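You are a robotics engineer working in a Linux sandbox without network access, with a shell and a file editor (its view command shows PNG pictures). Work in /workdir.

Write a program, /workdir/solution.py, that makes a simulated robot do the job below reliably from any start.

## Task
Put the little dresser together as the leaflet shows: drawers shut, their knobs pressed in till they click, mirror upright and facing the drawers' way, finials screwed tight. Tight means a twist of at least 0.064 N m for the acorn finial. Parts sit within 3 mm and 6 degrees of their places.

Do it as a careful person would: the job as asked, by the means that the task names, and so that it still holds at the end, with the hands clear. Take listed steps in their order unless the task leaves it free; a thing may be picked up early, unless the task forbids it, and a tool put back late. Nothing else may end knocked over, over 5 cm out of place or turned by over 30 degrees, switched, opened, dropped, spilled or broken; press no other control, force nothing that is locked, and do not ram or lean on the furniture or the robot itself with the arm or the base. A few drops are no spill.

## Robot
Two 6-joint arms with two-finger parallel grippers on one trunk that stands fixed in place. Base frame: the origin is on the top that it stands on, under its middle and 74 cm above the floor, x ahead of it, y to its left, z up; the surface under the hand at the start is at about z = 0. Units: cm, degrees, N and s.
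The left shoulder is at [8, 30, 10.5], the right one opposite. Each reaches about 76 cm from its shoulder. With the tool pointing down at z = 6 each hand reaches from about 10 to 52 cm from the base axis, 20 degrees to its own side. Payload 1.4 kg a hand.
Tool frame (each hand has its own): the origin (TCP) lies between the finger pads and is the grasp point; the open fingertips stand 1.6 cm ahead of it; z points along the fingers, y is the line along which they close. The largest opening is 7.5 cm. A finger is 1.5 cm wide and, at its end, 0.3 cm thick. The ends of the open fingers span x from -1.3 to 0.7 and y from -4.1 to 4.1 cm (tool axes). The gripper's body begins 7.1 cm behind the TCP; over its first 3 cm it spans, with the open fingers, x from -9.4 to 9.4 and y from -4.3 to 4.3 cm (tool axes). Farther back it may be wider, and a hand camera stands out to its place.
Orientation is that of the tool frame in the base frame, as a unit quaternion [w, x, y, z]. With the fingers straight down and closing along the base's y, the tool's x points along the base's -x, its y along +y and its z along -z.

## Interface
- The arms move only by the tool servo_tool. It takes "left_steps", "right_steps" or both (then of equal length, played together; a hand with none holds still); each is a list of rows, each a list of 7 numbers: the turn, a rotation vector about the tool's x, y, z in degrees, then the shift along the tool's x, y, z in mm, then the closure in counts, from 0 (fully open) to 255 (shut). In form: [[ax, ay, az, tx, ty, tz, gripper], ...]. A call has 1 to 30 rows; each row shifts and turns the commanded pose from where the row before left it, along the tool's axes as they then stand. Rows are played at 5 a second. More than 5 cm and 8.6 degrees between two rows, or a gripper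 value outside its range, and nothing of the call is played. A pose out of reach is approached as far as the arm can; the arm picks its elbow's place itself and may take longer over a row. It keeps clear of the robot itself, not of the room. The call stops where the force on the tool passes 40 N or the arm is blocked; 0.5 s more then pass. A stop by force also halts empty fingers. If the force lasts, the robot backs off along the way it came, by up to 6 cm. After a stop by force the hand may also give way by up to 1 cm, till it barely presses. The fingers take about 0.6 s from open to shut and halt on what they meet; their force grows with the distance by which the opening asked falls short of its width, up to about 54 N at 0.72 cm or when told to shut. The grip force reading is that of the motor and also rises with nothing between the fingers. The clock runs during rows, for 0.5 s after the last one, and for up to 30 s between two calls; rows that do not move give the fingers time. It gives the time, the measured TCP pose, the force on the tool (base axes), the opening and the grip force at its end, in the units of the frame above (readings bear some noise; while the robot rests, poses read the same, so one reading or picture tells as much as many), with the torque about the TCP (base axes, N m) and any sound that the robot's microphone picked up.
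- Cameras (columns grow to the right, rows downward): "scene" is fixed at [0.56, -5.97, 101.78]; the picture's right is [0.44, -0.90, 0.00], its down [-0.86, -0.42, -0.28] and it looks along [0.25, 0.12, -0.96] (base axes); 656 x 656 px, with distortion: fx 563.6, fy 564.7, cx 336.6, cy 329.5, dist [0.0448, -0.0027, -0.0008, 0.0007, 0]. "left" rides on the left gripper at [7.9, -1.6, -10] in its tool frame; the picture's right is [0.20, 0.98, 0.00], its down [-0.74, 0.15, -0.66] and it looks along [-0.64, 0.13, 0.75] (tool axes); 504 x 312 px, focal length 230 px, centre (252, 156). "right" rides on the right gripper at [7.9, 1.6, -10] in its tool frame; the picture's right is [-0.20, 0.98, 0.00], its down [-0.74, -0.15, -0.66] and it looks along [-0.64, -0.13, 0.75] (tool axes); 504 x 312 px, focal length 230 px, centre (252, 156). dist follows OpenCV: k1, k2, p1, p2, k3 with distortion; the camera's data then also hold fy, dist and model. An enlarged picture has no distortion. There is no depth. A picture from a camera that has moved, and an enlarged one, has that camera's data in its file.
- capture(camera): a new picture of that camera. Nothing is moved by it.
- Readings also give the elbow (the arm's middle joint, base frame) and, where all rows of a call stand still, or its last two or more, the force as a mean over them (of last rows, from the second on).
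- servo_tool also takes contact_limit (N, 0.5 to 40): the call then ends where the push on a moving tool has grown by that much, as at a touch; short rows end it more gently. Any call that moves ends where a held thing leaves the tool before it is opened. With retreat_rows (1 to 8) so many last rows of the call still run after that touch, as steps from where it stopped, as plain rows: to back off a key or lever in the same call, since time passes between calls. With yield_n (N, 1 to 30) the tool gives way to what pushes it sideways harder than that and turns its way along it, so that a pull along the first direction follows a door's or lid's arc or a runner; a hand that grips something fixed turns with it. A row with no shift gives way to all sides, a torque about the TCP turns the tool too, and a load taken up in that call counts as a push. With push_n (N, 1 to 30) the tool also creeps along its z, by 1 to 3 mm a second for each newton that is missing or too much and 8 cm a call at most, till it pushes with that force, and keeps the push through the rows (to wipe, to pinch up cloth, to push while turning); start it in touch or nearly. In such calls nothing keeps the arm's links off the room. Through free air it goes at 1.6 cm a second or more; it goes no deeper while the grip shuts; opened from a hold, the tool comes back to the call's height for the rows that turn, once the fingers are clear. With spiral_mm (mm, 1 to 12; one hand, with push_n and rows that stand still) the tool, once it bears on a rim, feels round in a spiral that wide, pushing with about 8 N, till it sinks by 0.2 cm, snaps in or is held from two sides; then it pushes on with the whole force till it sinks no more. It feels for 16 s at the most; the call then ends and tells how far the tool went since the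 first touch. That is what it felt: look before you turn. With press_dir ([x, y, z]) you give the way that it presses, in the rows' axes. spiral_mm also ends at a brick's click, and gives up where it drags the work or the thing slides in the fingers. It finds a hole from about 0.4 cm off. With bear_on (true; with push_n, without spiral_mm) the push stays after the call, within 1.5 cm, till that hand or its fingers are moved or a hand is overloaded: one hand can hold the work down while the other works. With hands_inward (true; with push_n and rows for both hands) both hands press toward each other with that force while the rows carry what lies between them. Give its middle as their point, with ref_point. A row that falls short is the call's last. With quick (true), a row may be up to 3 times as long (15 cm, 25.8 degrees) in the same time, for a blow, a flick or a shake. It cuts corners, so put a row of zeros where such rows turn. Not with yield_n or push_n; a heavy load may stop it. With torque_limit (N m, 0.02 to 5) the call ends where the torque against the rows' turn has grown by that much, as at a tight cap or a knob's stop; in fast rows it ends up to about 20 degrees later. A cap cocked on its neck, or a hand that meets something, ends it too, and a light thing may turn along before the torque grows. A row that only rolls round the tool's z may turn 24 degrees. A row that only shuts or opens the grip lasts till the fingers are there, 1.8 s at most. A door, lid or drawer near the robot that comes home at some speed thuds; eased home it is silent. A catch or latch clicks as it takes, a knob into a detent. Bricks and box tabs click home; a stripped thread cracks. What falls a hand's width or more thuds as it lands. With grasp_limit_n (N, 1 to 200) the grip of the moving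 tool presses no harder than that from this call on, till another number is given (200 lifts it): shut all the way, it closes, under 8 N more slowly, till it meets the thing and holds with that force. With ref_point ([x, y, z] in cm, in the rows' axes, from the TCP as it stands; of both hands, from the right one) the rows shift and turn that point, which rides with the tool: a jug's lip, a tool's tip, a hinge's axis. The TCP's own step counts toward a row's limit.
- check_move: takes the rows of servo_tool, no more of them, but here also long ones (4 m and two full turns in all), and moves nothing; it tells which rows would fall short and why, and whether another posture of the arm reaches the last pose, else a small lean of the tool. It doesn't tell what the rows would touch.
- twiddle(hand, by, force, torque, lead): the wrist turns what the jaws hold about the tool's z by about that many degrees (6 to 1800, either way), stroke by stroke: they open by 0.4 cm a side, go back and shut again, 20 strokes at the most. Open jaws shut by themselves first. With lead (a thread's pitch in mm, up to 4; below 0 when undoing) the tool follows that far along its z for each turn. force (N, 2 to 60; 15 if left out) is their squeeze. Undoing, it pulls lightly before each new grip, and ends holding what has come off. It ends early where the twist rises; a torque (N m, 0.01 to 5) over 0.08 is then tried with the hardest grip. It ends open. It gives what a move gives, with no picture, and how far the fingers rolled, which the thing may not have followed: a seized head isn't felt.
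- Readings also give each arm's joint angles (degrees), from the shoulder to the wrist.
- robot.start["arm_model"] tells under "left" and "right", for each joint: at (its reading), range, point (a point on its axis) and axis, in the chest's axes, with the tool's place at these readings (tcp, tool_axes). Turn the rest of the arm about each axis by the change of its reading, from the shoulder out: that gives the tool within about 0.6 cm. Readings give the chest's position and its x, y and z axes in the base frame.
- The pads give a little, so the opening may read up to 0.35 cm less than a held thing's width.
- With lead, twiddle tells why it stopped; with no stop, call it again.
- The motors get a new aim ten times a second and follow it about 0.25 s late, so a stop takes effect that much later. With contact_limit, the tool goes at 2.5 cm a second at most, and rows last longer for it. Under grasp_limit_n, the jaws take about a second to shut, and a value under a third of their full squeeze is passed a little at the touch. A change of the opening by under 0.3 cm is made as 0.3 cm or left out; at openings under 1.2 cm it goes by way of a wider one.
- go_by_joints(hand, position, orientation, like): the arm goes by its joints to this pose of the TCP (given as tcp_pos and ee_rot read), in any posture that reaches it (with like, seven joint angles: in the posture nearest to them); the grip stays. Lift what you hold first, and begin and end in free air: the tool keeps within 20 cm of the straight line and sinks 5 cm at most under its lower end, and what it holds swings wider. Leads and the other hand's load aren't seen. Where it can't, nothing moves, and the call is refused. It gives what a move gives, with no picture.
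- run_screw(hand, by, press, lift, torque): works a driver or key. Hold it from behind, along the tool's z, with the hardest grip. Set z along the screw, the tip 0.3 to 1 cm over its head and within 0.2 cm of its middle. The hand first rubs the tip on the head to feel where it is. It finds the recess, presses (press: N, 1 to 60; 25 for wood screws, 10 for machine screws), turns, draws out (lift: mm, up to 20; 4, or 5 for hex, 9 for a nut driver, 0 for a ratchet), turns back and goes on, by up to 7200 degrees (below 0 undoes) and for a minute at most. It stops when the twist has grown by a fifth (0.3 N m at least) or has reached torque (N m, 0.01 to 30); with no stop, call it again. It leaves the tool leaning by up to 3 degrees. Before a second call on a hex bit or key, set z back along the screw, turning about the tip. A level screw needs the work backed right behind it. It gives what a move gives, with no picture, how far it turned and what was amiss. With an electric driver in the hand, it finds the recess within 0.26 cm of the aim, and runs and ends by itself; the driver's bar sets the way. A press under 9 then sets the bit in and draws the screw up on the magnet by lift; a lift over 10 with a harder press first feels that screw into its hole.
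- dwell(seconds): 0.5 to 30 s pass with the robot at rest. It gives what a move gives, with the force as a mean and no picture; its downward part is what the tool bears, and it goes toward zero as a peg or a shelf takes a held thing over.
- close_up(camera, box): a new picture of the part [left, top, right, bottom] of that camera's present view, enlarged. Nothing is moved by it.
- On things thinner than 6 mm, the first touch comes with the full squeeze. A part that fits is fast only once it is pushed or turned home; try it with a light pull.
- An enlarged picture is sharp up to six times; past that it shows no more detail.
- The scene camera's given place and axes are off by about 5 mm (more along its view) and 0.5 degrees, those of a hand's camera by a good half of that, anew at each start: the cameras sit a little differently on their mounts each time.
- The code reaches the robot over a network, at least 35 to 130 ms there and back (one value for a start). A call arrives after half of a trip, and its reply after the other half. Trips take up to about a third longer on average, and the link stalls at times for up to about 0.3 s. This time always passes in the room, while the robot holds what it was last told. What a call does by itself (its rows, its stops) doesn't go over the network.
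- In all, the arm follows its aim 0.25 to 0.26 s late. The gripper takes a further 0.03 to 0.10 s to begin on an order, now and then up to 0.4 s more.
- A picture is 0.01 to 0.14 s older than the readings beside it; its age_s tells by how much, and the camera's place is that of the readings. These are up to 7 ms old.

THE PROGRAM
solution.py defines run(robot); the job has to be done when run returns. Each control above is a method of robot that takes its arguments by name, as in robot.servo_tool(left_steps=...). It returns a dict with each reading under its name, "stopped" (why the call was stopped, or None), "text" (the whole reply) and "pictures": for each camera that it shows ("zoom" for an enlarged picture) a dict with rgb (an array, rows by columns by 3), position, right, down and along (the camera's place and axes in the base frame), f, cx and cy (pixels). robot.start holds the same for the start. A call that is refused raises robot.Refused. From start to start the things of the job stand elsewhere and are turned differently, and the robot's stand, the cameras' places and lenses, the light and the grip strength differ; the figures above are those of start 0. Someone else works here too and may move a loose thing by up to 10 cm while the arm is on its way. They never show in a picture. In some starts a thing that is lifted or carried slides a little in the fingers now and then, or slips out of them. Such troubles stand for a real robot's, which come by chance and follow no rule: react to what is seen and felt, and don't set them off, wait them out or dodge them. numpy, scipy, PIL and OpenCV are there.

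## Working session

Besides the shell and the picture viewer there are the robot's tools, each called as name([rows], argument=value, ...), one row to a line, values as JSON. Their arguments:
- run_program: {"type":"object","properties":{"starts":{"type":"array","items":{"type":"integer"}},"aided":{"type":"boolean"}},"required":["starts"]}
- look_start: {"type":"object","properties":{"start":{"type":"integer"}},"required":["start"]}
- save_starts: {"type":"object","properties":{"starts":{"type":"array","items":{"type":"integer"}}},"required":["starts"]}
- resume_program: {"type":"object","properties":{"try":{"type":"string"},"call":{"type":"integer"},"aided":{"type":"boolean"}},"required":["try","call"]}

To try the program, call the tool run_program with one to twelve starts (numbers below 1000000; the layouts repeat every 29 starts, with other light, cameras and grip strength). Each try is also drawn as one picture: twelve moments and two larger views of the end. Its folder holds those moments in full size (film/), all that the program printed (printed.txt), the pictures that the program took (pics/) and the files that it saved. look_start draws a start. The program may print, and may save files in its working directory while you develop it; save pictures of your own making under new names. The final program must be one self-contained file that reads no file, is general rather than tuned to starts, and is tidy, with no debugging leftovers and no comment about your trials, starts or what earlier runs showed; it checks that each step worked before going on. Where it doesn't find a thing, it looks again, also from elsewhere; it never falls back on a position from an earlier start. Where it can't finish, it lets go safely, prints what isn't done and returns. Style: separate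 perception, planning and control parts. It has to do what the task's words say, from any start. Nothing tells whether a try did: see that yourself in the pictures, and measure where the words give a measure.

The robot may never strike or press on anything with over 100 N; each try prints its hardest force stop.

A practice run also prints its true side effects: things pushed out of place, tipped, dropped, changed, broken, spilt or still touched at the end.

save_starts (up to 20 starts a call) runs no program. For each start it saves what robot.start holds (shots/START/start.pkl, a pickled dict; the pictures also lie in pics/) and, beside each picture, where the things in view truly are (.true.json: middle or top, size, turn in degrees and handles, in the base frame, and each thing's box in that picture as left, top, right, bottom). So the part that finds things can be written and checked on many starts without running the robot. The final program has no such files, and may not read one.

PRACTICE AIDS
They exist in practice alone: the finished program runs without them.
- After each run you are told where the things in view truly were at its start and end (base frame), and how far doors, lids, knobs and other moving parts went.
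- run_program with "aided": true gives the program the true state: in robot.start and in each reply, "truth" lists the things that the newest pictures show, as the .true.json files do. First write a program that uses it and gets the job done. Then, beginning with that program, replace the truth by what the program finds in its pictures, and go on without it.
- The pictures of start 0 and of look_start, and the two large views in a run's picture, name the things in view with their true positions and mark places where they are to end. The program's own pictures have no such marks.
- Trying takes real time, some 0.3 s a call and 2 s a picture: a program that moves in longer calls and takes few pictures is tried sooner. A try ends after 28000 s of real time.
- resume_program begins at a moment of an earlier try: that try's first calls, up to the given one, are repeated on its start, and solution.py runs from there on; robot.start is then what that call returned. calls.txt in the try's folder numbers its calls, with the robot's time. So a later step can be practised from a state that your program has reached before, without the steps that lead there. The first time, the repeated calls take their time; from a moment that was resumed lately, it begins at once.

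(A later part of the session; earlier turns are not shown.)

```bash
cd /workdir; cat src/35_bench.py src/40_plan.py
```

```text
class Part(Node):
    """A thing on the bench. It is unknown, lies loose or in its holder, is held, or is fitted to the dresser."""

    def __init__(self, kind):
        super().__init__(kind.name, shape=kind.shape)
        self.kind, self.known, self.fitted, self.play, self.pivot = kind, False, False, None, np.eye(4)

    @property
    def middle(self):
        return apply(self.pose, self.shape.middle)

    @property
    def corners(self):
        return apply(self.pose, self.shape.corners)

    def lay(self, frame):
        """Notes that it lies loose at about this pose."""
        self.parent, self.local, self.known, self.fitted, self.play = None, frame.copy(), True, False, None
        self.loosen()

    def ride(self, parent, frame, play, pivot=np.eye(4)):
        """Notes that it sits in or on something, with some play (cm, degrees) about a frame given in its own."""
        self.parent, self.known, self.fitted, self.play, self.pivot = parent, True, False, play, pivot
        self.place(frame)
        self.loosen()

    def loosen(self, scale=1.0):
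        """Allows for the ways in which it can lie otherwise than thought."""
        if self.play:
            self.doubt(*(scale * np.array(spread) for spread in self.play), self.pose @ self.pivot)
        elif self.kind.turned:
            along = unit(self.pose[:3, 2] * (1, 1, 0) + (1e-3, 0, 0))
            self.doubt((0.3 * scale, 0.3 * scale, 0.12), (0, 4 * scale, 5 * scale),
                       pose(self.middle, np.c_[along, np.cross(EZ, along), EZ]))
        else:
            self.doubt((0.25 * scale, 0.25 * scale, 0.01), (0.05, 0.05, 1.2 * scale), pose(self.middle))


class Bench:
    """What is known of the board and the parts, and the looking that keeps it up to date."""

    def __init__(self, link):
        self.link, self.start = link, link.robot.start['pictures']
        self.overhead = Node('scene camera', camera_pose(self.start['scene']))
        self.board, self.chest = Part(BOARD), Part(CHEST)
        self.kit = [Part(kind) for kind, *_ in KIT]
        self.drawers, self.knobs, (self.rail,), self.posts, (self.mirror,) = (
            [part for part in self.kit if part.kind is kind] for kind in (DRAWER, KNOB, RAIL, POST, MIRROR))
        self.finials = [Part(FINIAL), Part(FINIAL)]
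        self.parts = [self.board, self.chest] + self.kit + self.finials

    def known(self):
        return [part for part in self.parts if part.known]

    def scene(self):
        return self.known() + [hand.node for hand in self.link.hands]

    def support(self, points):
        """Height of the board or the table under points."""
        local = apply(inverse(self.board.pose), points)
        return BOARD_TOP * ((np.abs(local[..., 0]) < 36) & (np.abs(local[..., 1]) < 15))

    def resting(self, part):
        """The pose in which a part comes to lie when it is let go where it is."""
        frame = part.pose
        if part.kind.turned:
            attitude = min(part.kind.attitudes, key=lambda other: abs(other[2, 2] - frame[2, 2]))
            yaw = np.degrees(np.arctan2(frame[0, 2], -frame[1, 2]))
        else:
            attitude = max(part.kind.attitudes, key=lambda other: other[2, :3] @ frame[2, :3])
            yaw = yaw_of(frame[:3, :3] @ attitude[:3, :3].T)
        return flat(*part.middle[:2], self.support(part.middle), yaw) @ attitude

    def view(self, hand=None, box=None, picture=None):
        """A picture from a hand or, with none, from the scene camera."""
        picture = picture or self.link.picture(hand.side if hand else 'scene', box)
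        screens = [other.spheres()[0] + (0, 0, 0, 0.4) for other in self.link.hands if other is not hand]
        return View(picture, hand.camera if hand else self.overhead, np.vstack(screens))

    def close_view(self, hand, points, least=130):
        """An enlarged picture round some points, or None if they are not in the camera's field."""
        wide = View(self.start[hand.side if hand else 'scene'], hand.camera if hand else self.overhead)
        pixels, depths = wide.project(np.asarray(points))
        pixels = pixels[(depths > 3) & wide.inside(pixels, -30)]
        if not len(pixels):
            return None
        size = wide.size * np.clip(max((np.ptp(pixels, axis=0) + 30) / wide.size), least / wide.size[0], 1)
        corner = np.clip((pixels.min(0) + pixels.max(0) - size) / 2, 0, wide.size - size)
        return self.view(hand, np.r_[corner, corner + size])

    def measure(self, views, subjects=()):
        """Fits the cameras' carriers and the subjects to some views. Returns the subjects that were recognised."""
        hands = [hand for hand in self.link.hands if any(view.camera is hand.camera for view in views)]
        carriers = [hand.node for hand in hands] + [self.overhead] * any(view.camera is self.overhead for view in views)
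        parts = list(subjects) + [part for part in (self.board, self.chest) if part.known and part not in subjects]
        pairs = [(view, part) for view in views for part in parts if self._may_show(view, part)]
        while True:
            fit = Fit(carriers + [part for part in subjects if part in parts], self.scene())
            for carrier in carriers:
                fit.hunt([(view, part) for view, part in pairs if carrier in view.camera.chain()
                          and carrier not in part.chain()], [carrier])
            for part in fit.free[len(carriers):]:
                fit.hunt([(view, shown) for view, shown in pairs if part in shown.chain()], [part])
            fit.refine(pairs)
            evidence = {part: fit.evidence(part) for part in parts}
            absent = [part for part, (share, count) in evidence.items() if count and share < 0.33]
            if not absent:
                break
            fit.undo()
            parts = [part for part in parts if part not in absent]
            pairs = [(view, part) for view, part in pairs if part in parts]
        for hand in hands:
            hand.learn(fit.cov_of(hand.node))
        self.last_fit = fit
        return [part for part in subjects if part in parts and evidence[part][1] >= 20]

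    @staticmethod
    def _may_show(view, part):
        pixel, depth = view.project(part.middle)
        return depth > -part.shape.radius and (depth < 2 * part.shape.radius
                                               or view.inside(pixel, -1.5 * part.shape.radius * view.focal[0] / depth))

    def calibrate(self, hand, view):
        """Finds how a hand's camera sits on its mount, from the edges of the fingers."""
        size, view.size = view.size, np.minimum(view.size, (view.size[0], 225))
        fit = Fit([hand.camera], [hand.node])
        fit.hunt([(view, hand.node)])
        fit.refine([(view, hand.node)])
        view.size = size
        if fit.evidence()[0] < 0.35:
            fit.undo()

    def find_board(self):
        """Finds the board with the kit in its holders, and the hands' true places beside it, in the first pictures."""
        solids = list(BOARD.shape.solids)
        for kind, home, *_ in KIT:
            solids += [Solid(*np.split(apply(home, solid.corners), 2), solid.material) for solid in kind.shape.solids]
        views = [self.view(hand, picture=self.start[hand.side]) for hand in self.link.hands]
        overhead = self.view(picture=self.start['scene'])
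        for hand, view in zip(self.link.hands, views):
            self.calibrate(hand, view)
        maps = [ColourMap(view, [hand.node for hand in self.link.hands]) for view in [overhead] + views]
        spots = np.stack(np.meshgrid(np.arange(24, 41, 0.8), np.arange(-8, 13, 0.8), 0), -1).reshape(-1, 3)
        guesses = likely_poses(maps, Shape(solids), CORK, [turn(EZ, yaw) for yaw in range(-104, -75, 2)], spots, 45, 1)
        if not guesses:
            raise Trouble('the board was not found')
        self.board.lay(guesses[0][1])
        for part, (_, home, cm, degrees) in zip(self.kit, KIT):
            part.ride(self.board, self.board.pose @ home, (cm, degrees))
        self.board.loosen(3)
        self.overhead.doubt(0.3, 0.3)
        fit = Fit([self.board, self.overhead], self.scene())
        pairs = [(overhead, part) for part in self.known()]
        fit.hunt(pairs, [self.board])
        fit.refine(pairs)
        self.overhead.doubt(0.1, 0.1)
        for view in views:
            self.measure([view], [part for part in self.kit if part.shape.radius > 4])
        return [overhead] + views

    def find(self, part, views, centre, radius):
        """Searches some views for a part that lies loose within a radius of a point."""
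        kind, part.known = part.kind, False
        maps = [ColourMap(view, self.scene()) for view in views]
        step = float(np.clip(kind.shape.radius / 8, 0.35, 1.0))
        spots = np.stack(np.meshgrid(*[np.arange(-radius, radius, step)] * 2, 0), -1).reshape(-1, 3)
        spots = spots[np.linalg.norm(spots, axis=1) < radius] + (centre[0], centre[1], 0)
        spots[:, 2] = self.support(spots)
        height = apply(kind.attitudes[0], kind.shape.middle)[2] * EZ
        votes = [m.vote(spots + height, kind.colour) for m in maps]
        if kind is not MIRROR:
            spots = spots[np.max([chance * usable for chance, usable in votes], 0) > 0.4]
        yaws = range(0, 360, 30 if kind.turned else 10)
        attitudes = [turn(EZ, yaw) @ attitude for attitude in kind.attitudes
                     for yaw in ([0] if kind.turned and attitude[2, 2] > 0.99 else yaws)]
        best = 0.42, None
        for colours, frame in likely_poses(maps, kind.shape, kind.colour, attitudes, spots, 9 if kind.turned else 16):
            part.lay(frame)
            part.loosen(2.5)
            fit, pairs = Fit([part], self.scene()), [(view, part) for view in views]
            fit.hunt(pairs)
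            fit.refine(pairs)
            share, count = fit.evidence()
            if count >= 10 and share + 0.15 * min(colours - 0.4, 0.4) > best[0]:
                best = share + 0.15 * min(colours - 0.4, 0.4), part.pose
        part.known = best[1] is not None
        if part.known:
            part.lay(best[1])
        self.last_score = best[0]
        return part.known

# ======================================================================================================
# Planning: kinematics, clearances and paths
# ======================================================================================================

DOWN = pose(axes=np.diag([-1.0, 1.0, -1.0]))
JOINTS = [0, 1, 3, 4, 5, 6]
SQUARE = np.array([0.0, 0.0, 90.0, 90.0, 90.0, 0.0])
JOINT_AXES = np.array([EZ, EY, EY, EY, EX, EZ])
OPEN = 7.5


def tool_at(position, heading, tilt=0.0):
    """Tool pose with the fingers down, then raised by tilt toward heading. The camera is on the other side."""
    return pose(position) @ turn(EZ, heading) @ turn(EY, -tilt) @ DOWN


class Kinematics:
    """One arm. Joint angles are counted from the square posture, about the axes JOINT_AXES."""

    def __init__(self, model, chest):
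        at, points, axes = (np.array(model[key], float)[JOINTS] for key in ('at', 'point', 'axis'))
        motion, self.points, self.signs = np.eye(4), np.zeros((6, 3)), np.zeros(6)
        for i in range(6):
            self.points[i] = apply(motion, points[i]) + chest
            self.signs[i] = np.sign(motion[:3, :3] @ axes[i] @ JOINT_AXES[i])
            motion = motion @ turn_about(points[i], axes[i], SQUARE[i] - at[i])
        self.points[:, 1] = self.points[0, 1]
        self.points[4, 0] = self.points[5, 0] = self.points[3, 0]
        self.tool = pose(apply(motion, model['tcp']) + chest) @ DOWN
        self.tool[1, 3] = self.points[0, 1]
        self.limits = np.sort((np.array(model['range'], float)[JOINTS] - SQUARE[:, None]) * self.signs[:, None], 1)

    def from_readings(self, angles):
        return (np.array(angles, float)[JOINTS] - SQUARE) * self.signs

    def links(self, joints):
        """For postures (n by 6), the motion of each link from the square posture (n by 6 by 4 by 4)."""
        joints = np.radians(np.atleast_2d(joints))
        steps = np.tile(np.eye(4), (len(joints), 6, 1, 1))
        for i, axis in enumerate(JOINT_AXES.argmax(1)):
            a, b = (axis + 1) % 3, (axis + 2) % 3
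            steps[:, i, a, a] = steps[:, i, b, b] = np.cos(joints[:, i])
            steps[:, i, b, a], steps[:, i, a, b] = np.sin(joints[:, i]), -np.sin(joints[:, i])
            steps[:, i, :3, 3] = self.points[i] - steps[:, i, :3, :3] @ self.points[i]
            if i:
                steps[:, i] = steps[:, i - 1] @ steps[:, i]
        return steps

    def forward(self, joints):
        tools = self.links(joints)[:, 5] @ self.tool
        return tools if np.ndim(joints) > 1 else tools[0]

    def jacobian(self, joints):
        """Shift (cm) and turn (radians) of the tool, in base axes, for each degree of each joint."""
        links = self.links(joints)[0]
        axes = np.einsum('iab,ib->ia', links[:, :3, :3], JOINT_AXES)
        points = np.einsum('iab,ib->ia', links[:, :3, :3], self.points) + links[:, :3, 3]
        return np.radians(np.c_[np.cross(axes, (links[5] @ self.tool)[:3, 3] - points), axes].T)

    def solve(self, tools):
        """The posture for each tool pose, whatever the joint limits; NaN where it is too far."""
        base, shoulder, elbow, pitch, wrist = self.points[:5]
        motion = np.asarray(tools) @ inverse(self.tool)
        centre = motion[..., :3, :3] @ wrist + motion[..., :3, 3] - base
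        azimuth = np.arctan2(centre[..., 1], centre[..., 0])
        cos, sin = np.cos(azimuth)[..., None], np.sin(azimuth)[..., None]
        row_x = cos * motion[..., 0, :3] + sin * motion[..., 1, :3]
        row_y = cos * motion[..., 1, :3] - sin * motion[..., 0, :3]
        slope = np.arctan2(row_x[..., 2], motion[..., 2, 2])
        drop = pitch[2] - wrist[2]
        out = np.hypot(centre[..., 0], centre[..., 1]) + drop * np.sin(slope) - (shoulder - base)[0]
        up = centre[..., 2] + drop * np.cos(slope) - (shoulder - base)[2]
        upper, fore = norm(elbow - shoulder), norm(pitch - elbow)
        bend = (out ** 2 + up ** 2 - upper ** 2 - fore ** 2) / (2 * upper * fore)
        bend = np.arccos(np.where(np.abs(bend) < 1, bend, np.nan))
        lean = np.arctan2(out, up) - np.arctan2(fore * np.sin(bend), upper + fore * np.cos(bend))
        bend = bend - np.arctan2((pitch - elbow)[0], (pitch - elbow)[2])
        return wrap(np.degrees(np.stack([azimuth, lean, bend, slope - lean - bend, -np.arcsin(np.clip(row_y[..., 2], -1, 1)),
                                         np.arctan2(row_y[..., 0], row_y[..., 1])], -1)))

    def slack(self, joints):
        """Degrees left to the nearest joint limit; below zero if the posture is impossible."""
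        room = np.minimum(joints - self.limits[:, 0], self.limits[:, 1] - joints).min(-1)
        return np.where(np.isnan(room), -99.0, room)


def beads(start, end, count, radius):
    return np.c_[np.linspace(start, end, count), np.full(count, radius)]


def finger_beads(gap):
    """Spheres that fill both fingers, in the tool's frame."""
    rows = []
    for z, back, count, thick in ((1.45, -0.7, 4, 0.32), (0.9, -1.25, 4, 0.42), (0.3, -1.85, 5, 0.52), (-0.4, -2.5, 5, 0.64),
                                  (-1.2, -3.2, 5, 0.85), (-2.1, -4.1, 5, 1.2), (-3.2, -5.3, 5, 1.7), (-4.7, -8.2, 6, 2.3)):
        for side in (-1, 1):
            y = side * (gap + thick) / 2
            rows.append(beads((0.65 - thick / 2, y, z), (back + thick / 3, y, z), count, thick / 2))
    return np.vstack(rows)


def gripper_beads(gap, camera_y):
    """Spheres that fill the gripper's body and its camera, in the tool's frame."""
    width = max(3.1, gap / 2 + 1.4)
    return np.vstack([beads((-0.5, y, -6.6), (-8.3, y, -6.6), 5, 1.45) for y in np.linspace(-width, width, 5)]
                     + [beads((-4.4, 0, -10), (-4.4, 0, -13), 2, 3.6), beads((-8.4, 0, -9.5), (-8.4, 0, -9.5), 1, 2.2),
                        beads((0, 0.3 * camera_y, -11.5), (6.5, camera_y, -11.2), 5, 1.1),
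                        beads((8.7, 1.1 * camera_y, -10.9), (8.7, 1.1 * camera_y, -10.9), 1, 2.1)])


def moved_beads(frames, spheres):
    """Spheres (m by 4) carried by frames (n by 4 by 4), as n by m by 4."""
    result = np.empty((len(frames), len(spheres), 4))
    result[..., :3] = spheres[:, :3] @ frames[:, :3, :3].transpose(0, 2, 1) + frames[:, None, :3, 3]
    result[..., 3] = spheres[:, 3]
    return result


def bead_gaps(a, b):
    """Least gap between two sets of spheres, for each of n postures."""
    squares = np.sum(a[..., :3] ** 2, -1)[..., :, None] + np.sum(b[..., :3] ** 2, -1)[..., None, :]
    apart = np.sqrt(np.maximum(squares - 2 * a[..., :3] @ np.swapaxes(b[..., :3], -1, -2), 0))
    return ((apart - b[..., None, :, 3]).min(-1) - a[..., 3]).min(-1)


def box_gaps(spheres, obstacles, horizon=2.5):
    """Least gap between spheres (n by m by 4) and the obstacles, each a pose with boxes (k by low, high by 3)."""
    centres, radii = np.ascontiguousarray(spheres[..., :3].reshape(-1, 3).T), spheres[..., 3].ravel()
    gaps, reach = np.full(len(radii), horizon), radii + horizon
    for frame, boxes in obstacles:
        local = frame[:3, :3].T @ centres - (frame[:3, 3] @ frame[:3, :3])[:, None]
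        low, high = boxes[:, 0].T[..., None], boxes[:, 1].T[..., None]
        near = np.flatnonzero(np.maximum(low.min(1) - local, local - high.max(1)).max(0) < reach)
        if len(near):
            beyond = np.maximum(low - local[:, None, near], local[:, None, near] - high)
            apart = np.sqrt(np.sum(np.maximum(beyond, 0) ** 2, 0)) + np.minimum(beyond.max(0), 0)
            gaps[near] = np.minimum(gaps[near], apart.min(0) - radii[near])
    return gaps.reshape(spheres.shape[:2]).min(1)


class Body:
    """The room that one arm takes up."""

    def __init__(self, kinematics, camera_y):
        self.kinematics, self.camera_y = kinematics, camera_y
        base, shoulder, elbow, pitch, wrist = kinematics.points[:5]
        self.parts = [(0, np.vstack([beads(base - 3 * EZ, base, 2, 4.3), beads(shoulder, shoulder, 1, 4.8)])),
                      (1, beads(shoulder + 5 * EZ, elbow - 4 * EZ, 6, 3.7)),
                      (2, np.vstack([beads(elbow, elbow + (3, 0, 5), 2, 5.2), beads(elbow + (8, 0, 6), pitch, 6, 3.8)])),
                      (3, np.vstack([beads(wrist + 4.5 * EX, wrist + 7.3 * EX, 2, 3.8), beads(wrist, pitch + (4, 0, -2), 2, 3.8)]))]

    def spheres(self, joints, gap):
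        """Spheres of the arm, of the gripper's body and of the fingers, and the tool's poses."""
        links = self.kinematics.links(joints)
        tools = links[:, 5] @ self.kinematics.tool
        arm = np.concatenate([moved_beads(links[:, link], spheres) for link, spheres in self.parts], 1)
        return arm, moved_beads(tools, gripper_beads(gap, self.camera_y)), moved_beads(tools, finger_beads(gap)), tools


class Room:
    """What one arm has to keep clear of, for a given opening and load."""

    def __init__(self, body, obstacles, others, gap, load=None, touchable=()):
        self.body, self.obstacles, self.others, self.gap, self.load = body, obstacles, others, gap, load
        self.touchable = list(touchable)

    def clearance(self, joints):
        """Least gap for each posture. The arm and the gripper's body are asked for more than fingers and load."""
        joints = np.atleast_2d(joints)
        slack = self.body.kinematics.slack(joints)
        result = np.minimum(slack, -1.0)
        valid = slack >= 0
        if valid.any():
            arm, gripper, fingers, tools = self.body.spheres(joints[valid], self.gap)
            if self.load is not None:
                fingers = np.concatenate([fingers, moved_beads(tools, self.load)], 1)
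            hand, bulk = np.concatenate([gripper, fingers[:, ::3]], 1), np.concatenate([arm[:, 3:], gripper], 1)
            result[valid] = np.min([box_gaps(bulk, self.obstacles + self.touchable) - 0.3, box_gaps(fingers, self.obstacles),
                                    bead_gaps(hand, arm[:, :9]) + 0.3,
                                    bead_gaps(np.concatenate([arm, hand], 1), self.others) - 0.3], 0)
        return result

    def roughly(self, joints):
        """A quick upper limit to the clearance, from the far corners of the gripper alone."""
        corners = np.array([(0, 0, 1.3, 0.3), (8.7, self.body.camera_y, -10.9, 2.0), (-8.3, 0, -6.6, 1.4), (-4.4, 0, -19, 3.5)])
        spheres = moved_beads(self.body.kinematics.forward(joints), corners)
        return np.minimum(box_gaps(spheres, self.obstacles), bead_gaps(spheres, self.others[::2]))

    def between(self, a, b, step=1.2):
        """Postures on the straight way through joint space, about a step (cm) apart."""
        count = int(np.abs(b - a) @ [0.8, 0.8, 0.6, 0.5, 0.35, 0.2] / step / 1.4) + 2
        return np.linspace(a, b, count)

    def passable(self, a, b, margin):
        postures = self.between(a, b)
        return all(len(part) == 0 or self.clearance(part).min() >= margin for part in (postures[3::6], postures))

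    def path(self, start, goal, margin):
        """Postures that lead from start to goal by straight moves with a margin all round, or None."""
        lines = []
        for end in (start, goal):
            way_out = self.way_out(end, margin)
            if way_out is None:
                return None
            lines.append([end] + list(self._line(end, np.linspace(0, 1, int(norm(way_out) + 1.99))[1:, None] * way_out)))
        middle = self._search(lines[0][-1], lines[1][-1], margin - 0.05)
        return None if middle is None else lines[0][:-1] + middle + lines[1][-2::-1]

    def _line(self, joints, shifts):
        kinematics = self.body.kinematics
        tools = np.tile(kinematics.forward(joints), (len(shifts), 1, 1))
        tools[:, :3, 3] += shifts
        return np.clip(kinematics.solve(tools), kinematics.limits[:, 0] + 0.5, kinematics.limits[:, 1] - 0.5)

    def way_out(self, joints, margin, least=0.0):
        """A short straight shift of the tool from a tight place to one with the margin, or None."""
        here = self.clearance(joints)[0]
        if here >= margin and not least:
            return np.zeros(3)
        back = -self.body.kinematics.forward(joints)[:3, 2]
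        directions = [back, EZ, unit(back + EZ)] + [unit(EZ * up + flat(0, 0, 0, a)[:3, 0]) for up in (1, 0) for a in range(0, 360, 45)]
        lengths, best = np.arange(0.5, 9, 0.5), (np.inf, None)
        for index, direction in enumerate(directions):
            if index == 3 and best[0] < 8:
                break
            gaps = self.clearance(self._line(joints, lengths[:, None] * direction))
            free = (gaps >= margin) & (lengths >= least)
            if free.any():
                end = int(np.argmax(free))
                cost = np.sum(np.maximum(margin - gaps[:end], 0)) + 30 * max(0, min(here, 0.5) - gaps[:end + 1].min())
                if cost < best[0]:
                    best = cost, direction * lengths[end]
        return best[1]

    def _search(self, start, goal, margin):
        if self.passable(start, goal, margin):
            return [start, goal]
        detours = [[self._line(end, [rise * EZ])[0] for end in (start, goal)] for rise in (4, 8, 12, 17)]
        detours += [[end + share * np.array([0, -14, -12, -10, 0, 0]) for end in (start, goal)] for share in (0.5, 1.0)]
        for first, second in detours + list(itertools.product(*zip(*detours[1::2]))):
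            way = [start, first, second, goal]
            if self.clearance([first, second]).min() >= margin and all(self.passable(a, b, margin) for a, b in zip(way, way[1:])):
                return self._shortened(way, margin)
        random = np.random.default_rng(0)
        low = np.minimum(start, goal) - [25, 30, 30, 35, 25, 30]
        high = np.maximum(start, goal) + [25, 15, 15, 10, 25, 30]
        trees = [[[start]], [[goal]]]
        for count in range(300):
            grown, other = trees[count % 2], trees[1 - count % 2]
            aim = random.uniform(low, high)
            branch = min(grown, key=lambda way: norm(way[-1] - aim))
            postures = self.between(branch[-1], aim)[1:]
            blocked = np.flatnonzero(self.clearance(postures) < margin + 0.1)
            reached = blocked[0] - 2 if len(blocked) else len(postures) - 1
            if reached < 0:
                continue
            grown.append(branch + [postures[reached]])
            partner = min(other, key=lambda way: norm(way[-1] - postures[reached]))
            if self.passable(postures[reached], partner[-1], margin):
                way = grown[-1] + partner[::-1]
                return self._shortened(way[::-1] if count % 2 else way, margin)
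        return None

    def _shortened(self, way, margin):
        result, index = [way[0]], 0
        while index < len(way) - 1:
            index = next(k for k in range(len(way) - 1, index, -1) if k == index + 1 or self.passable(way[index], way[k], margin))
            result.append(way[index])
        return result


def paced(kinematics, way, pace):
    """Postures, one for each row, along a way through joint space; they slow down at its corners and its ends."""
    steps = np.diff(way, axis=0)
    ways = unit(steps)
    corners = [0] + [i + 1 for i in range(len(steps) - 1) if ways[i] @ ways[i + 1] < 0.85] + [len(steps)]
    rows = []
    for first, last in zip(corners, corners[1:]):
        dense = np.vstack([way[first]] + [np.linspace(way[i], way[i + 1], 4)[1:] for i in range(first, last)])
        tools = kinematics.forward(dense)
        cosines = (np.einsum('nab,nab->n', tools[1:, :3, :3], tools[:-1, :3, :3]) - 1) / 2
        lengths = np.max([np.linalg.norm(np.diff(tools[:, :3, 3], axis=0), axis=1) / 3.2,
                          np.degrees(np.arccos(np.clip(cosines, -1, 1))) / 6.0, np.abs(np.diff(dense, axis=0)).max(1) / 6.0], 0)
        total = np.r_[0, np.cumsum(lengths + 1e-9)]
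        times = np.linspace(0, 1, int(total[-1] / pace) + 3)[1:]
        marks = total[-1] * (0.3 * times + 0.7 * times ** 2 * (3 - 2 * times))
        rows += list(np.column_stack([np.interp(marks, total, column) for column in dense.T]))
    return np.array(rows)
```

```bash
cd /workdir; cat src/45_planner.py src/50_control.py
```

```text
REST = np.array([0.0, -28.0, 22.0, -24.0, 0.0, 0.0])

# The table, the camera's mast and the arms' foot plates in the base frame; what stands behind the board in its frame.
FURNITURE = np.array([((-30, -90, -9), (110, 90, 0)), ((-9, -6, 0), (6, 6, 12)), ((-30, -4, 12), (2, 4, 90)),
                      ((-1, 20, 0), (13, 40, 1)), ((-1, -40, 0), (13, -20, 1)), ((-30, 58, 0), (110, 90, 90))], float)
BACKDROP = np.array([((-50, 15.8, 0), (-10, 40, 11.5))]
                    + [((-12, 15.8 + step, 0), (48, 40, 2.67 * (step + 1))) for step in range(10)], float)


class Choice:
    """A hand, a grip, and the part's poses when it is taken and when it is let go."""

    def __init__(self, score, hand, grip, start, end):
        self.score, self.hand, self.grip, self.start, self.end = score, hand, grip, start, end


class Planner:
    """Chooses grips, viewpoints and routes among the things on the bench."""

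    SPARE = 1.4

    def __init__(self, bench):
        self.bench, self.hands = bench, bench.link.hands

    def obstacles(self, without=()):
        bench, held = self.bench, [hand.load for hand in self.hands]
        found = [(np.eye(4), FURNITURE), (bench.board.pose, BACKDROP)]
        if not bench.chest.known:
            found.append((bench.board.pose, np.array([((-18, -17, 0), (18, 15, 9.5))], float)))
        return found + [(part.pose, part.kind.boxes) for part in bench.known() if part not in without and part not in held]

    def room(self, hand, gap=None, without=(), touchable=(), alone=False):
        """The room for a hand as it is now. With alone, it is empty and the other arm is taken to be out of the way."""
        others = hand.other.body.parts[0][1] if alone else hand.other.bulk()
        load = None if alone or not hand.load else np.c_[apply(hand.load.local, hand.load.kind.beads[:, :3]), hand.load.kind.beads[:, 3]]
        return Room(hand.body, self.obstacles(tuple(without) + tuple(touchable)), others, hand.gap if gap is None else gap,
                    load, [(part.pose, part.kind.boxes) for part in touchable])

    def rate(self, hand, part, grips, frames, present=False):
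        """How well each grip suits each of some poses of the part; below zero, not at all. Present, it lies there now."""
        tools = np.array(frames)[None] @ np.array([grip.tool for grip in grips])[:, None]
        joints = hand.kinematics.solve(tools)
        slack = hand.kinematics.slack(joints - hand.offset)
        widths = np.broadcast_to(np.array([grip.width for grip in grips])[:, None], slack.shape)
        scores = np.full(slack.shape, -99.0)
        for width in np.unique(widths):
            chosen = (widths == width) & (slack > 3) & (tools[..., 2, 2] < 0.1)
            if chosen.any():
                room = self.room(hand, width + self.SPARE, alone=True, without=[part] * (not present or part.kind.turned))
                gaps = room.clearance(joints[chosen])
                scores[chosen] = np.where(gaps > 0.05, 1 + np.minimum(gaps, 0.6) + np.minimum(slack[chosen], 15) / 30, -99)
        return scores - part.kind.turned * tools[..., 2, 1] ** 2 - 0.15 * (1 + tools[..., 2, 2])

    @staticmethod
    def spun(part, frame, lying):
        """The poses that are as good as a given one. A turned part that lies is taken from its sides."""
        if not part.kind.turned:
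            return [frame]
        if not lying or abs(frame[2, 2]) > 0.9:
            return [frame @ turn(EZ, spin) for spin in range(0, 360, 15)]
        level = np.degrees(np.arctan2(frame[2, 1], frame[2, 0]))
        return [frame @ turn(EZ, level + half + lean) for half in (0, 180) for lean in (0, -15, 15, -30, 30)]

    def choose(self, part, ends, hands, start=None, setting_down=False, liking=None):
        """The best way to take a part from where it lies, or from a start, through other poses with one grip; or None."""
        best = None
        for hand in hands:
            starts = self.spun(part, part.pose if start is None else start, True)
            taking = self.rate(hand, part, part.kind.grips, starts, start is None)
            grips = [grip for grip, scores in zip(part.kind.grips, taking) if scores.max() > 0]
            taking = taking[taking.max(1) > 0]
            if not grips:
                continue
            variants = [self.spun(part, end, setting_down) for end in ends]
            total = np.min([self.rate(hand, part, grips, frames) for frames in variants], 0)
            for index, variant in zip(*np.nonzero(total > 0)):
                grip, end = grips[index], variants[-1][variant]
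                score = total[index, variant] + taking[index].max() - grip.cost + (liking(end @ grip.tool) if liking else 0)
                if best is None or score > best.score:
                    best = Choice(score, hand, grip, starts[taking[index].argmax()], end)
        return best

    def vantage(self, hand, points, across=None, toward=None, spheres=np.zeros((0, 4))):
        """A posture from which a hand's camera sees some points, if it can be at right angles to one direction and
        along another. It keeps clear of the spheres, too."""
        points, kinematics = np.asarray(points), hand.kinematics
        target = points.mean(0)
        bearing = np.degrees(np.arctan2(*(target - kinematics.points[0])[1::-1]))
        turns = np.array([turn(EZ, bearing + heading) @ turn(EX, lean) @ tool_at((0, 0, 0), 0, tilt)
                          for heading in range(-120, 121, 15) for lean in (-30, 0, 30) for tilt in range(-30, 61, 15)])
        spots = apply(hand.camera.local, [far * unit((right, down, 1)) for far in (18, 22, 27, 34)
                                          for right in (-0.5, 0, 0.5) for down in (-0.38, -0.15)])
        tools = np.repeat(turns, len(spots), 0)
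        tools[:, :3, 3] = target - np.einsum('nab,mb->nma', turns[:, :3, :3], spots).reshape(-1, 3)
        joints = np.vstack([hand.posture, kinematics.solve(tools)])
        joints = joints[(kinematics.slack(joints) > 3) & (np.abs(joints[:, 0]) < 100) & (joints[:, 1] > -35)]
        room = self.room(hand)
        room.others = np.vstack([room.others, spheres])
        joints = joints[room.roughly(joints) > 1.8]
        cameras = kinematics.forward(joints) @ hand.camera.local
        rays = target - cameras[:, :3, 3]
        far, rays = np.linalg.norm(rays, axis=1), unit(rays)
        local = np.einsum('nab,na->nb', cameras[:, :3, :3], rays)
        scores = -far / 14 - np.abs(joints - hand.posture).max(1) / 300 + 0.15 * (np.abs(joints - hand.posture).max(1) < 0.1)
        scores -= 9 * ((np.abs(local[:, 0]) > 0.7 * local[:, 2]) | (np.abs(local[:, 1] + 0.2 * local[:, 2]) > 0.3 * local[:, 2]))
        scores += (0 if across is None else -1.5 * (rays @ unit(across)) ** 2) + (0 if toward is None else 1.5 * rays @ unit(toward))
        order, best = np.argsort(-scores)[:1200], (-np.inf, None)
        screens = np.vstack([*hand.other.spheres(), spheres])
        for batch in np.array_split(order, len(order) // 80 + 1):
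            if len(batch) and scores[batch[0]] > best[0]:
                for index in batch[room.clearance(joints[batch]) > 1.6][::2]:
                    if scores[index] > best[0]:
                        score = scores[index] + 2.5 * (self._seen(cameras[index, :3, 3], points, screens) - 1)
                        best = max(best, (score, index))
        return None if best[1] is None else joints[best[1]]

    def _seen(self, eye, points, screens):
        """The share of the points that nothing hides from an eye."""
        far, rays = np.linalg.norm(points - eye, axis=1), unit(points - eye)
        standing = [part for part in self.bench.known() if part not in [hand.load for hand in self.hands]]
        return np.mean(np.minimum(cast(standing, eye, rays)[0] + 0.5, screened(screens, eye, rays)) > far)

    def chest_route(self):
        """Poses that lead the chest, clear of the kit, to where both arms can work on it; none if it is there."""
        bench, board = self.bench, self.bench.board.pose
        local = inverse(board) @ bench.chest.pose
        now = np.r_[local[:2, 3], yaw_of(local)]
        ahead = float(np.clip(apply(inverse(board), (34, board[1, 3], 0))[1], -3, 5))
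        outline = np.array([(x, y, 1.5, 0) for x in np.linspace(-11.4, 11.4, 17) for y in np.linspace(-5.7, 5.7, 9)
                            if abs(x) > 11 or abs(y) > 5.5])
        obstacles = [(part.pose, part.kind.boxes) for part in bench.known() if part is not bench.chest]
        small = [(part.pose, part.kind.boxes) for part in bench.finials if part.known]

        def frames(states):
            return np.array([board @ flat(x, y, BOARD_TOP, yaw) for x, y, yaw in states])

        def leg(a, b):
            return list(np.linspace(a, b, int(max(norm(b[:2] - a[:2]) / 0.7, abs(b[2] - a[2]) / 4)) + 2)[1:])

        def cramped(states):
            return 10 * np.sum(1.2 - box_gaps(moved_beads(frames(states), outline), obstacles, 1.2))

        def unhandy(state):
            return 0.3 * abs(state[0]) + cramped([state]) + 4 - box_gaps(moved_beads(frames([state]), outline), small)[0]

        goal = min((np.array([x, ahead, 0.0]) for x in (0, -1, -2, -3)), key=unhandy)
        if abs(now[2]) < 6 and abs(now[0] - goal[0]) < 2 and abs(now[1] - goal[1]) < 2 and unhandy(now) < unhandy(goal) + 1.5:
            return []
        routes = []
        for yaw in {0.0, 360.0 * np.sign(now[2]) * (abs(now[2]) > 140)}:
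            for x, y in itertools.product((-3, -1.5, 0, 1.5), (-3, 0, 3)):
                for share in (0.0, 0.4):
                    marks = [now, np.r_[x, y, now[2] + share * (yaw - now[2]) / 2], np.r_[x, y, yaw - share * (yaw - now[2]) / 2],
                             np.r_[goal[:2], yaw]]
                    routes.append(sum((leg(a, b) for a, b in zip(marks, marks[1:])), []))
            routes.append(leg(now, np.r_[goal[:2], yaw]))
        return list(frames(min(routes, key=lambda states: len(states) + 2 * cramped(states[::2]))))

    def drag(self, route):
        """The hand and grip that can lead the chest farthest along a route, with the poses that it reaches."""
        chest, best = self.bench.chest, (0, None)
        grips = [grip for grip in chest.kind.grips if grip.tool[2, 2] < -0.999 and grip.tool[2, 3] > 9.3]
        for hand, grip in itertools.product(self.hands, grips):
            joints = hand.kinematics.solve(np.array([chest.pose] + route) @ grip.tool)
            gaps = self.room(hand, grip.width + self.SPARE, without=[chest], alone=True).clearance(joints)
            slack = hand.kinematics.slack(joints - hand.offset)
            count = int(np.argmin(np.r_[(gaps > 1.0) & (slack > 5), False])) - 1
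            score = count + min(gaps[:count + 1].min(initial=9), 3) / 6 + min(slack[:count + 1].min(initial=40), 40) / 80
            if count > 0 and score > best[0]:
                best = score, Choice(score, hand, grip, chest.pose, route[:count])
        return best[1]


# ======================================================================================================
# Control: moving soft arms exactly
# ======================================================================================================

STIFFNESS = np.radians([80.0, 80.0, 80.0, 10.0, 10.0, 10.0])


class Trouble(Exception):
    """A step did not work."""


class Offsets:
    """How far the true joint angles lie from their readings.

    A Gaussian process with a steady share, a share that changes with the posture, and play that changes with travel."""

    STEADY, BENDING, PLAY = np.array([1.3, 1.3, 1.3, 1.3, 1.3, 2.0]), 0.55, 0.18

    def __init__(self):
        self.samples, self.rest = [], np.zeros(6)

    def _kernel(self, a, b):
        near = np.exp(-0.5 * np.sum(((a[:, None, :6] - b[None, :, :6]) / (35, 30, 30, 35, 35, 70)) ** 2, 2))
        still = np.exp(-np.abs(a[:, None, 6:] - b[None, :, 6:]) / 1.5)
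        values = self.STEADY ** 2 + self.BENDING ** 2 * near[..., None] + self.PLAY ** 2 * still
        return np.einsum('abi,ij->aibj', values, np.eye(6)).reshape(6 * len(a), 6 * len(b))

    def predict(self, joints, travel):
        here = np.r_[joints, travel][None]
        prior = self._kernel(here, here)
        if not self.samples:
            return np.zeros(6), prior
        chosen = self.samples[-3:] + sorted(self.samples[:-3], key=lambda sample: norm(sample[0][:6] - joints))[:12]
        places, information = np.array([s[0] for s in chosen]), block_diag(*[s[1] for s in chosen])
        cross = self._kernel(places, here)
        gain = np.linalg.solve((np.eye(len(information)) + information @ self._kernel(places, places)).T, cross).T
        return self.rest + gain @ np.concatenate([s[2] for s in chosen]), prior - gain @ information @ cross

    def learn(self, joints, travel, before, after):
        """Keeps what a picture added, given the mean and covariance before and after it."""
        (mean, cov), (new_mean, new_cov) = before, after
        information = np.linalg.inv(new_cov) - np.linalg.inv(cov)
        pull = np.linalg.solve(new_cov, new_mean) - np.linalg.solve(cov, mean)
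        fading = np.linalg.inv(np.eye(6) + information * 0.03 ** 2)
        information, pull = fading @ information, fading @ pull
        if self.samples and norm(self.samples[-1][0][6:] - travel) < 0.25:
            _, earlier, earlier_pull = self.samples.pop()
            information, pull = information + earlier, pull + earlier_pull
        self.samples.append((np.r_[joints, travel], information, pull))
        self.rest = np.zeros(6)
        self.rest = new_mean - self.predict(joints, travel)[0]


class Leads:
    """How far a command has to run ahead of each joint: its sag, and its friction in the way that it moves."""

    def __init__(self):
        self.values = np.c_[np.zeros(6), (0.4, 0.75, 0.9, 1.0, 0.8, 0.85)]
        self.cov = np.tile(np.diag([0.5 ** 2, 0.2 ** 2]), (6, 1, 1))

    def lead(self, ways):
        return self.values[:, 0] + self.values[:, 1] * ways

    def unsettle(self, degrees):
        self.cov[:, 0, 0] += degrees ** 2

    def learn(self, joint, way, lead):
        row = np.array([1.0, way])
        gain = self.cov[joint] @ row / (row @ self.cov[joint] @ row + 0.15 ** 2)
        self.values[joint] += gain * np.clip(lead - row @ self.values[joint], -1.5, 1.5)
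        self.cov[joint] -= np.outer(gain, row @ self.cov[joint]) - np.diag([0.05 ** 2, 0.02 ** 2])


class Link:
    """The robot's calls. Every reply brings both hands up to date."""

    def __init__(self, robot):
        self.robot, self.sounds = robot, []
        self.left, self.right = self.hands = [Hand(self, side, robot.start) for side in ('left', 'right')]

    def call(self, name, **arguments):
        reply = getattr(self.robot, name)(**arguments)
        for hand in self.hands:
            hand.read(reply)
        self.sounds += [word for word in ('click', 'thud', 'crack') if word in str(reply.get('text', '')).lower()]
        return reply

    def picture(self, camera, box=None):
        if box is None:
            return self.call('capture', camera=camera)['pictures'][camera]
        return self.call('close_up', camera=camera, box=[float(side) for side in box])['pictures']['zoom']

    def play(self, commands, **options):
        """Plays lists of commanded postures, one for each hand that moves."""
        rows = {hand: hand.rows(postures) for hand, postures in commands.items()}
        count = max(len(steps) for steps in rows.values())
        for hand, steps in rows.items():
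            steps += [[0.0] * 6 + [hand.closure]] * (count - len(steps))
        for start in range(0, count, 30):
            reply = self.call('servo_tool', **{hand.side + '_steps': steps[start:start + 30] for hand, steps in rows.items()},
                              **options)
            if reply.get('stopped'):
                for hand in rows:
                    hand.command = hand.kinematics.forward(hand.joints)
                    hand.leads.unsettle(2.0)
                raise Trouble('a move was stopped: ' + str(reply['stopped']))


class Hand:
    """One arm. Postures and poses that it is given are true ones; it allows for its offsets, sag and friction."""

    def __init__(self, link, side, start):
        self.link, self.side = link, side
        self.kinematics = Kinematics(start['arm_model'][side], np.array(start['chest position']))
        self.offsets, self.leads, self.travel, self.closure = Offsets(), Leads(), np.zeros(6), 0
        self.joints = self.kinematics.from_readings(start[side + '_joint angles'])
        self.node, self.gap, self.load = Node(side + ' hand'), None, None
        self.read(start)
        self.command = self.kinematics.forward(self.joints)
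        self.camera = Node(side + ' camera', inverse(self.command) @ camera_pose(start['pictures'][side]), parent=self.node)
        self.camera.doubt(0.2, 0.3)
        self.body = Body(self.kinematics, self.camera.local[1, 3])

    @property
    def other(self):
        return self.link.right if self is self.link.left else self.link.left

    @property
    def pose(self):
        return self.node.pose

    @property
    def posture(self):
        return self.joints + self.offset

    def read(self, reply):
        if self.side + '_joint angles' not in reply:
            return
        joints = self.kinematics.from_readings(reply[self.side + '_joint angles'])
        gap = float(reply[self.side + '_finger_gap'])
        if gap != self.gap:
            self.gap, self.node.shape = gap, finger_shape(gap)
        self.travel = self.travel + np.abs(joints - self.joints)
        self.joints = joints
        self._locate()

    def _locate(self):
        self.offset, self.offset_cov = self.offsets.predict(self.joints, self.travel)
        self.node.local = self.kinematics.forward(self.posture)
        jacobian = self._tool_jacobian()
        self.node.cov = jacobian @ self.offset_cov @ jacobian.T

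    def _tool_jacobian(self):
        axes = self.pose[:3, :3].T
        return block_diag(axes, axes) @ self.kinematics.jacobian(self.posture)

    def learn(self, cov):
        """Takes in the pose that a fit has given the hand's node."""
        back = np.linalg.inv(self._tool_jacobian())
        after = self.offset + back @ difference(self.kinematics.forward(self.posture), self.pose), back @ cov @ back.T
        self.offsets.learn(self.joints, self.travel, (self.offset, self.offset_cov), after)
        self._locate()

    def spheres(self):
        """The arm with the gripper's body, and the fingers."""
        arm, gripper, fingers, _ = self.body.spheres(self.posture[None], self.gap)
        return np.vstack([arm[0], gripper[0]]), fingers[0]

    def bulk(self):
        """Spheres that fill all of it, with its load."""
        arm, fingers = self.spheres()
        load = moved_beads(self.load.pose[None], self.load.kind.beads)[0, ::3] if self.load else np.zeros((0, 4))
        return np.vstack([arm, fingers[::2], load])

    def rows(self, postures):
        """Rows of servo_tool that lead the commanded pose through the postures."""
        rows = []
        limits = self.kinematics.limits
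        for goal in self.kinematics.forward(np.clip(np.atleast_2d(postures), limits[:, 0] + 0.3, limits[:, 1] - 0.3)):
            cm, degrees = distance(self.command, goal)
            start, count = self.command, int(max(cm / 4.8, degrees / 8.4)) + 1
            for index in range(count):
                reached = blend(start, goal, (index + 1) / count)
                step = difference(self.command, reached)
                rows.append([float(value) for value in np.r_[np.degrees(step[3:]), 10 * step[:3]]] + [self.closure])
                self.command = reached
        return rows

    def bending(self, force, point=None):
        """The lead of each joint that makes the tool press with a force (N, base axes) at a point."""
        arm = np.zeros(3) if point is None else point - self.pose[:3, 3]
        return np.degrees(self.kinematics.jacobian(self.posture).T @ np.r_[force, np.cross(arm, force)]) / 100 / STIFFNESS

    def commands(self, postures):
        """Commands that make the joints pass through true postures, and the way that each joint moves."""
        shares = np.linspace(0, 1, len(postures))[:, None]
        moved = np.abs(np.diff(np.vstack([self.posture, postures]), axis=0)).sum(0)
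        final = self.offsets.predict(postures[-1] - self.offset, self.travel + moved)[0]
        aims = postures - self.offset - shares * (final - self.offset)
        padded = np.vstack([self.joints, aims, aims[-1]])
        ways = np.clip((padded[2:] - padded[:-2]) / 0.02, -1, 1) * (moved > 0.1)
        ways[-1] = ways[max(len(ways) - 2, 0)]
        staying = np.clip(self.kinematics.solve(self.command), *(self.joints + self.leads.lead(way) for way in (-0.6, 0.6)))
        return np.where(moved > 0.1, aims + self.leads.lead(ways), staying), ways

    def follow(self, way, pace=1.0, free=True):
        """Goes along a list of postures. A move through free air also teaches the leads."""
        postures = paced(self.kinematics, np.vstack([self.posture, way]), pace)
        commands, ways = self.commands(postures)
        start, wanted = self.joints, postures[-1] - self.posture
        self.link.play({self: np.vstack([commands, commands[-1]])})
        if free:
            self.leads.unsettle(min(0.4, 0.1 + 0.01 * norm(self.joints - start)))
            steady = np.all(ways[-4:] * ways[-1] > 0.5, 0) & (np.abs(wanted) > 0.1)
            for joint in np.flatnonzero(steady):
                self.leads.learn(joint, np.sign(ways[-1, joint]), commands[-1, joint] - self.joints[joint])

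    def line(self, *tools):
        """Postures along straight lines through tool poses."""
        line = [self.pose]
        for tool in tools:
            cm, degrees = distance(line[-1], tool)
            line += [blend(line[-1], tool, share) for share in np.linspace(0, 1, int(max(cm, degrees / 4)) + 2)[1:]]
        way = self.kinematics.solve(line[1:])
        if self.kinematics.slack(way - self.offset).min() < -2:
            raise Trouble('a pose is out of reach')
        return way

    def glide(self, *tools, pace=0.25, free=True):
        self.follow(self.line(*tools), pace, free)

    def settle(self, tool, point=None, tolerance=0.08, tries=4):
        """Glides to a pose, and again while a point that rides with the tool (base frame, as it will lie) is off."""
        local = np.zeros(3) if point is None else apply(inverse(tool), point)
        for _ in range(tries):
            if norm(apply(self.pose, local) - apply(tool, local)) < tolerance and distance(self.pose, tool)[1] < 1.2:
                break
            self.glide(tool)

    def pressing(self, tool, force, point, sway=0.0, rows=8, since=0.0):
        """Commands that go to a pose while a force at a point grows from the share since. Sway circles it sideways."""
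        shares = np.linspace(0, 1, rows + 1)[1:]
        across = unit(np.cross(force, (0.8, 0.1, 0.6)))
        angles, radii = np.arange(rows) * np.radians(55), sway * np.minimum(np.minimum(3 * shares, 6 * (1 - shares)), 1)
        circle = radii[:, None] * (np.outer(np.cos(angles), across) + np.outer(np.sin(angles), np.cross(unit(force), across)))
        tools = [pose(aside) @ blend(self.pose, tool, min(2 * share, 1)) for aside, share in zip(circle, shares)]
        return self.commands(self.kinematics.solve(tools))[0] + np.outer(since + (1 - since) * shares, self.bending(force, point))

    def press(self, *arguments, **options):
        commands = self.pressing(*arguments, **options)
        self.link.play({self: np.vstack([commands, commands[-1]])})

    def easing(self):
        """Commands that take the push off every joint."""
        now, slack = self.kinematics.solve(self.command), self.joints + self.leads.lead(0)
        return np.linspace(now, slack, int(np.abs(slack - now).max() / 2.5) + 3)[1:]

    def relax(self):
        self.link.play({self: self.easing()})

    def set_gap(self, gap, force=None):
        """Opens or shuts the fingers, pressing no harder than force."""
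        self.closure = int(np.clip(round((1 - (gap + 0.04) / OPEN) * 255), 0, 255)) if gap > 0 else 255
        options = {} if force is None else {'grasp_limit_n': force}
        self.link.play({self: [self.kinematics.solve(self.command)] * 2}, **options)
```

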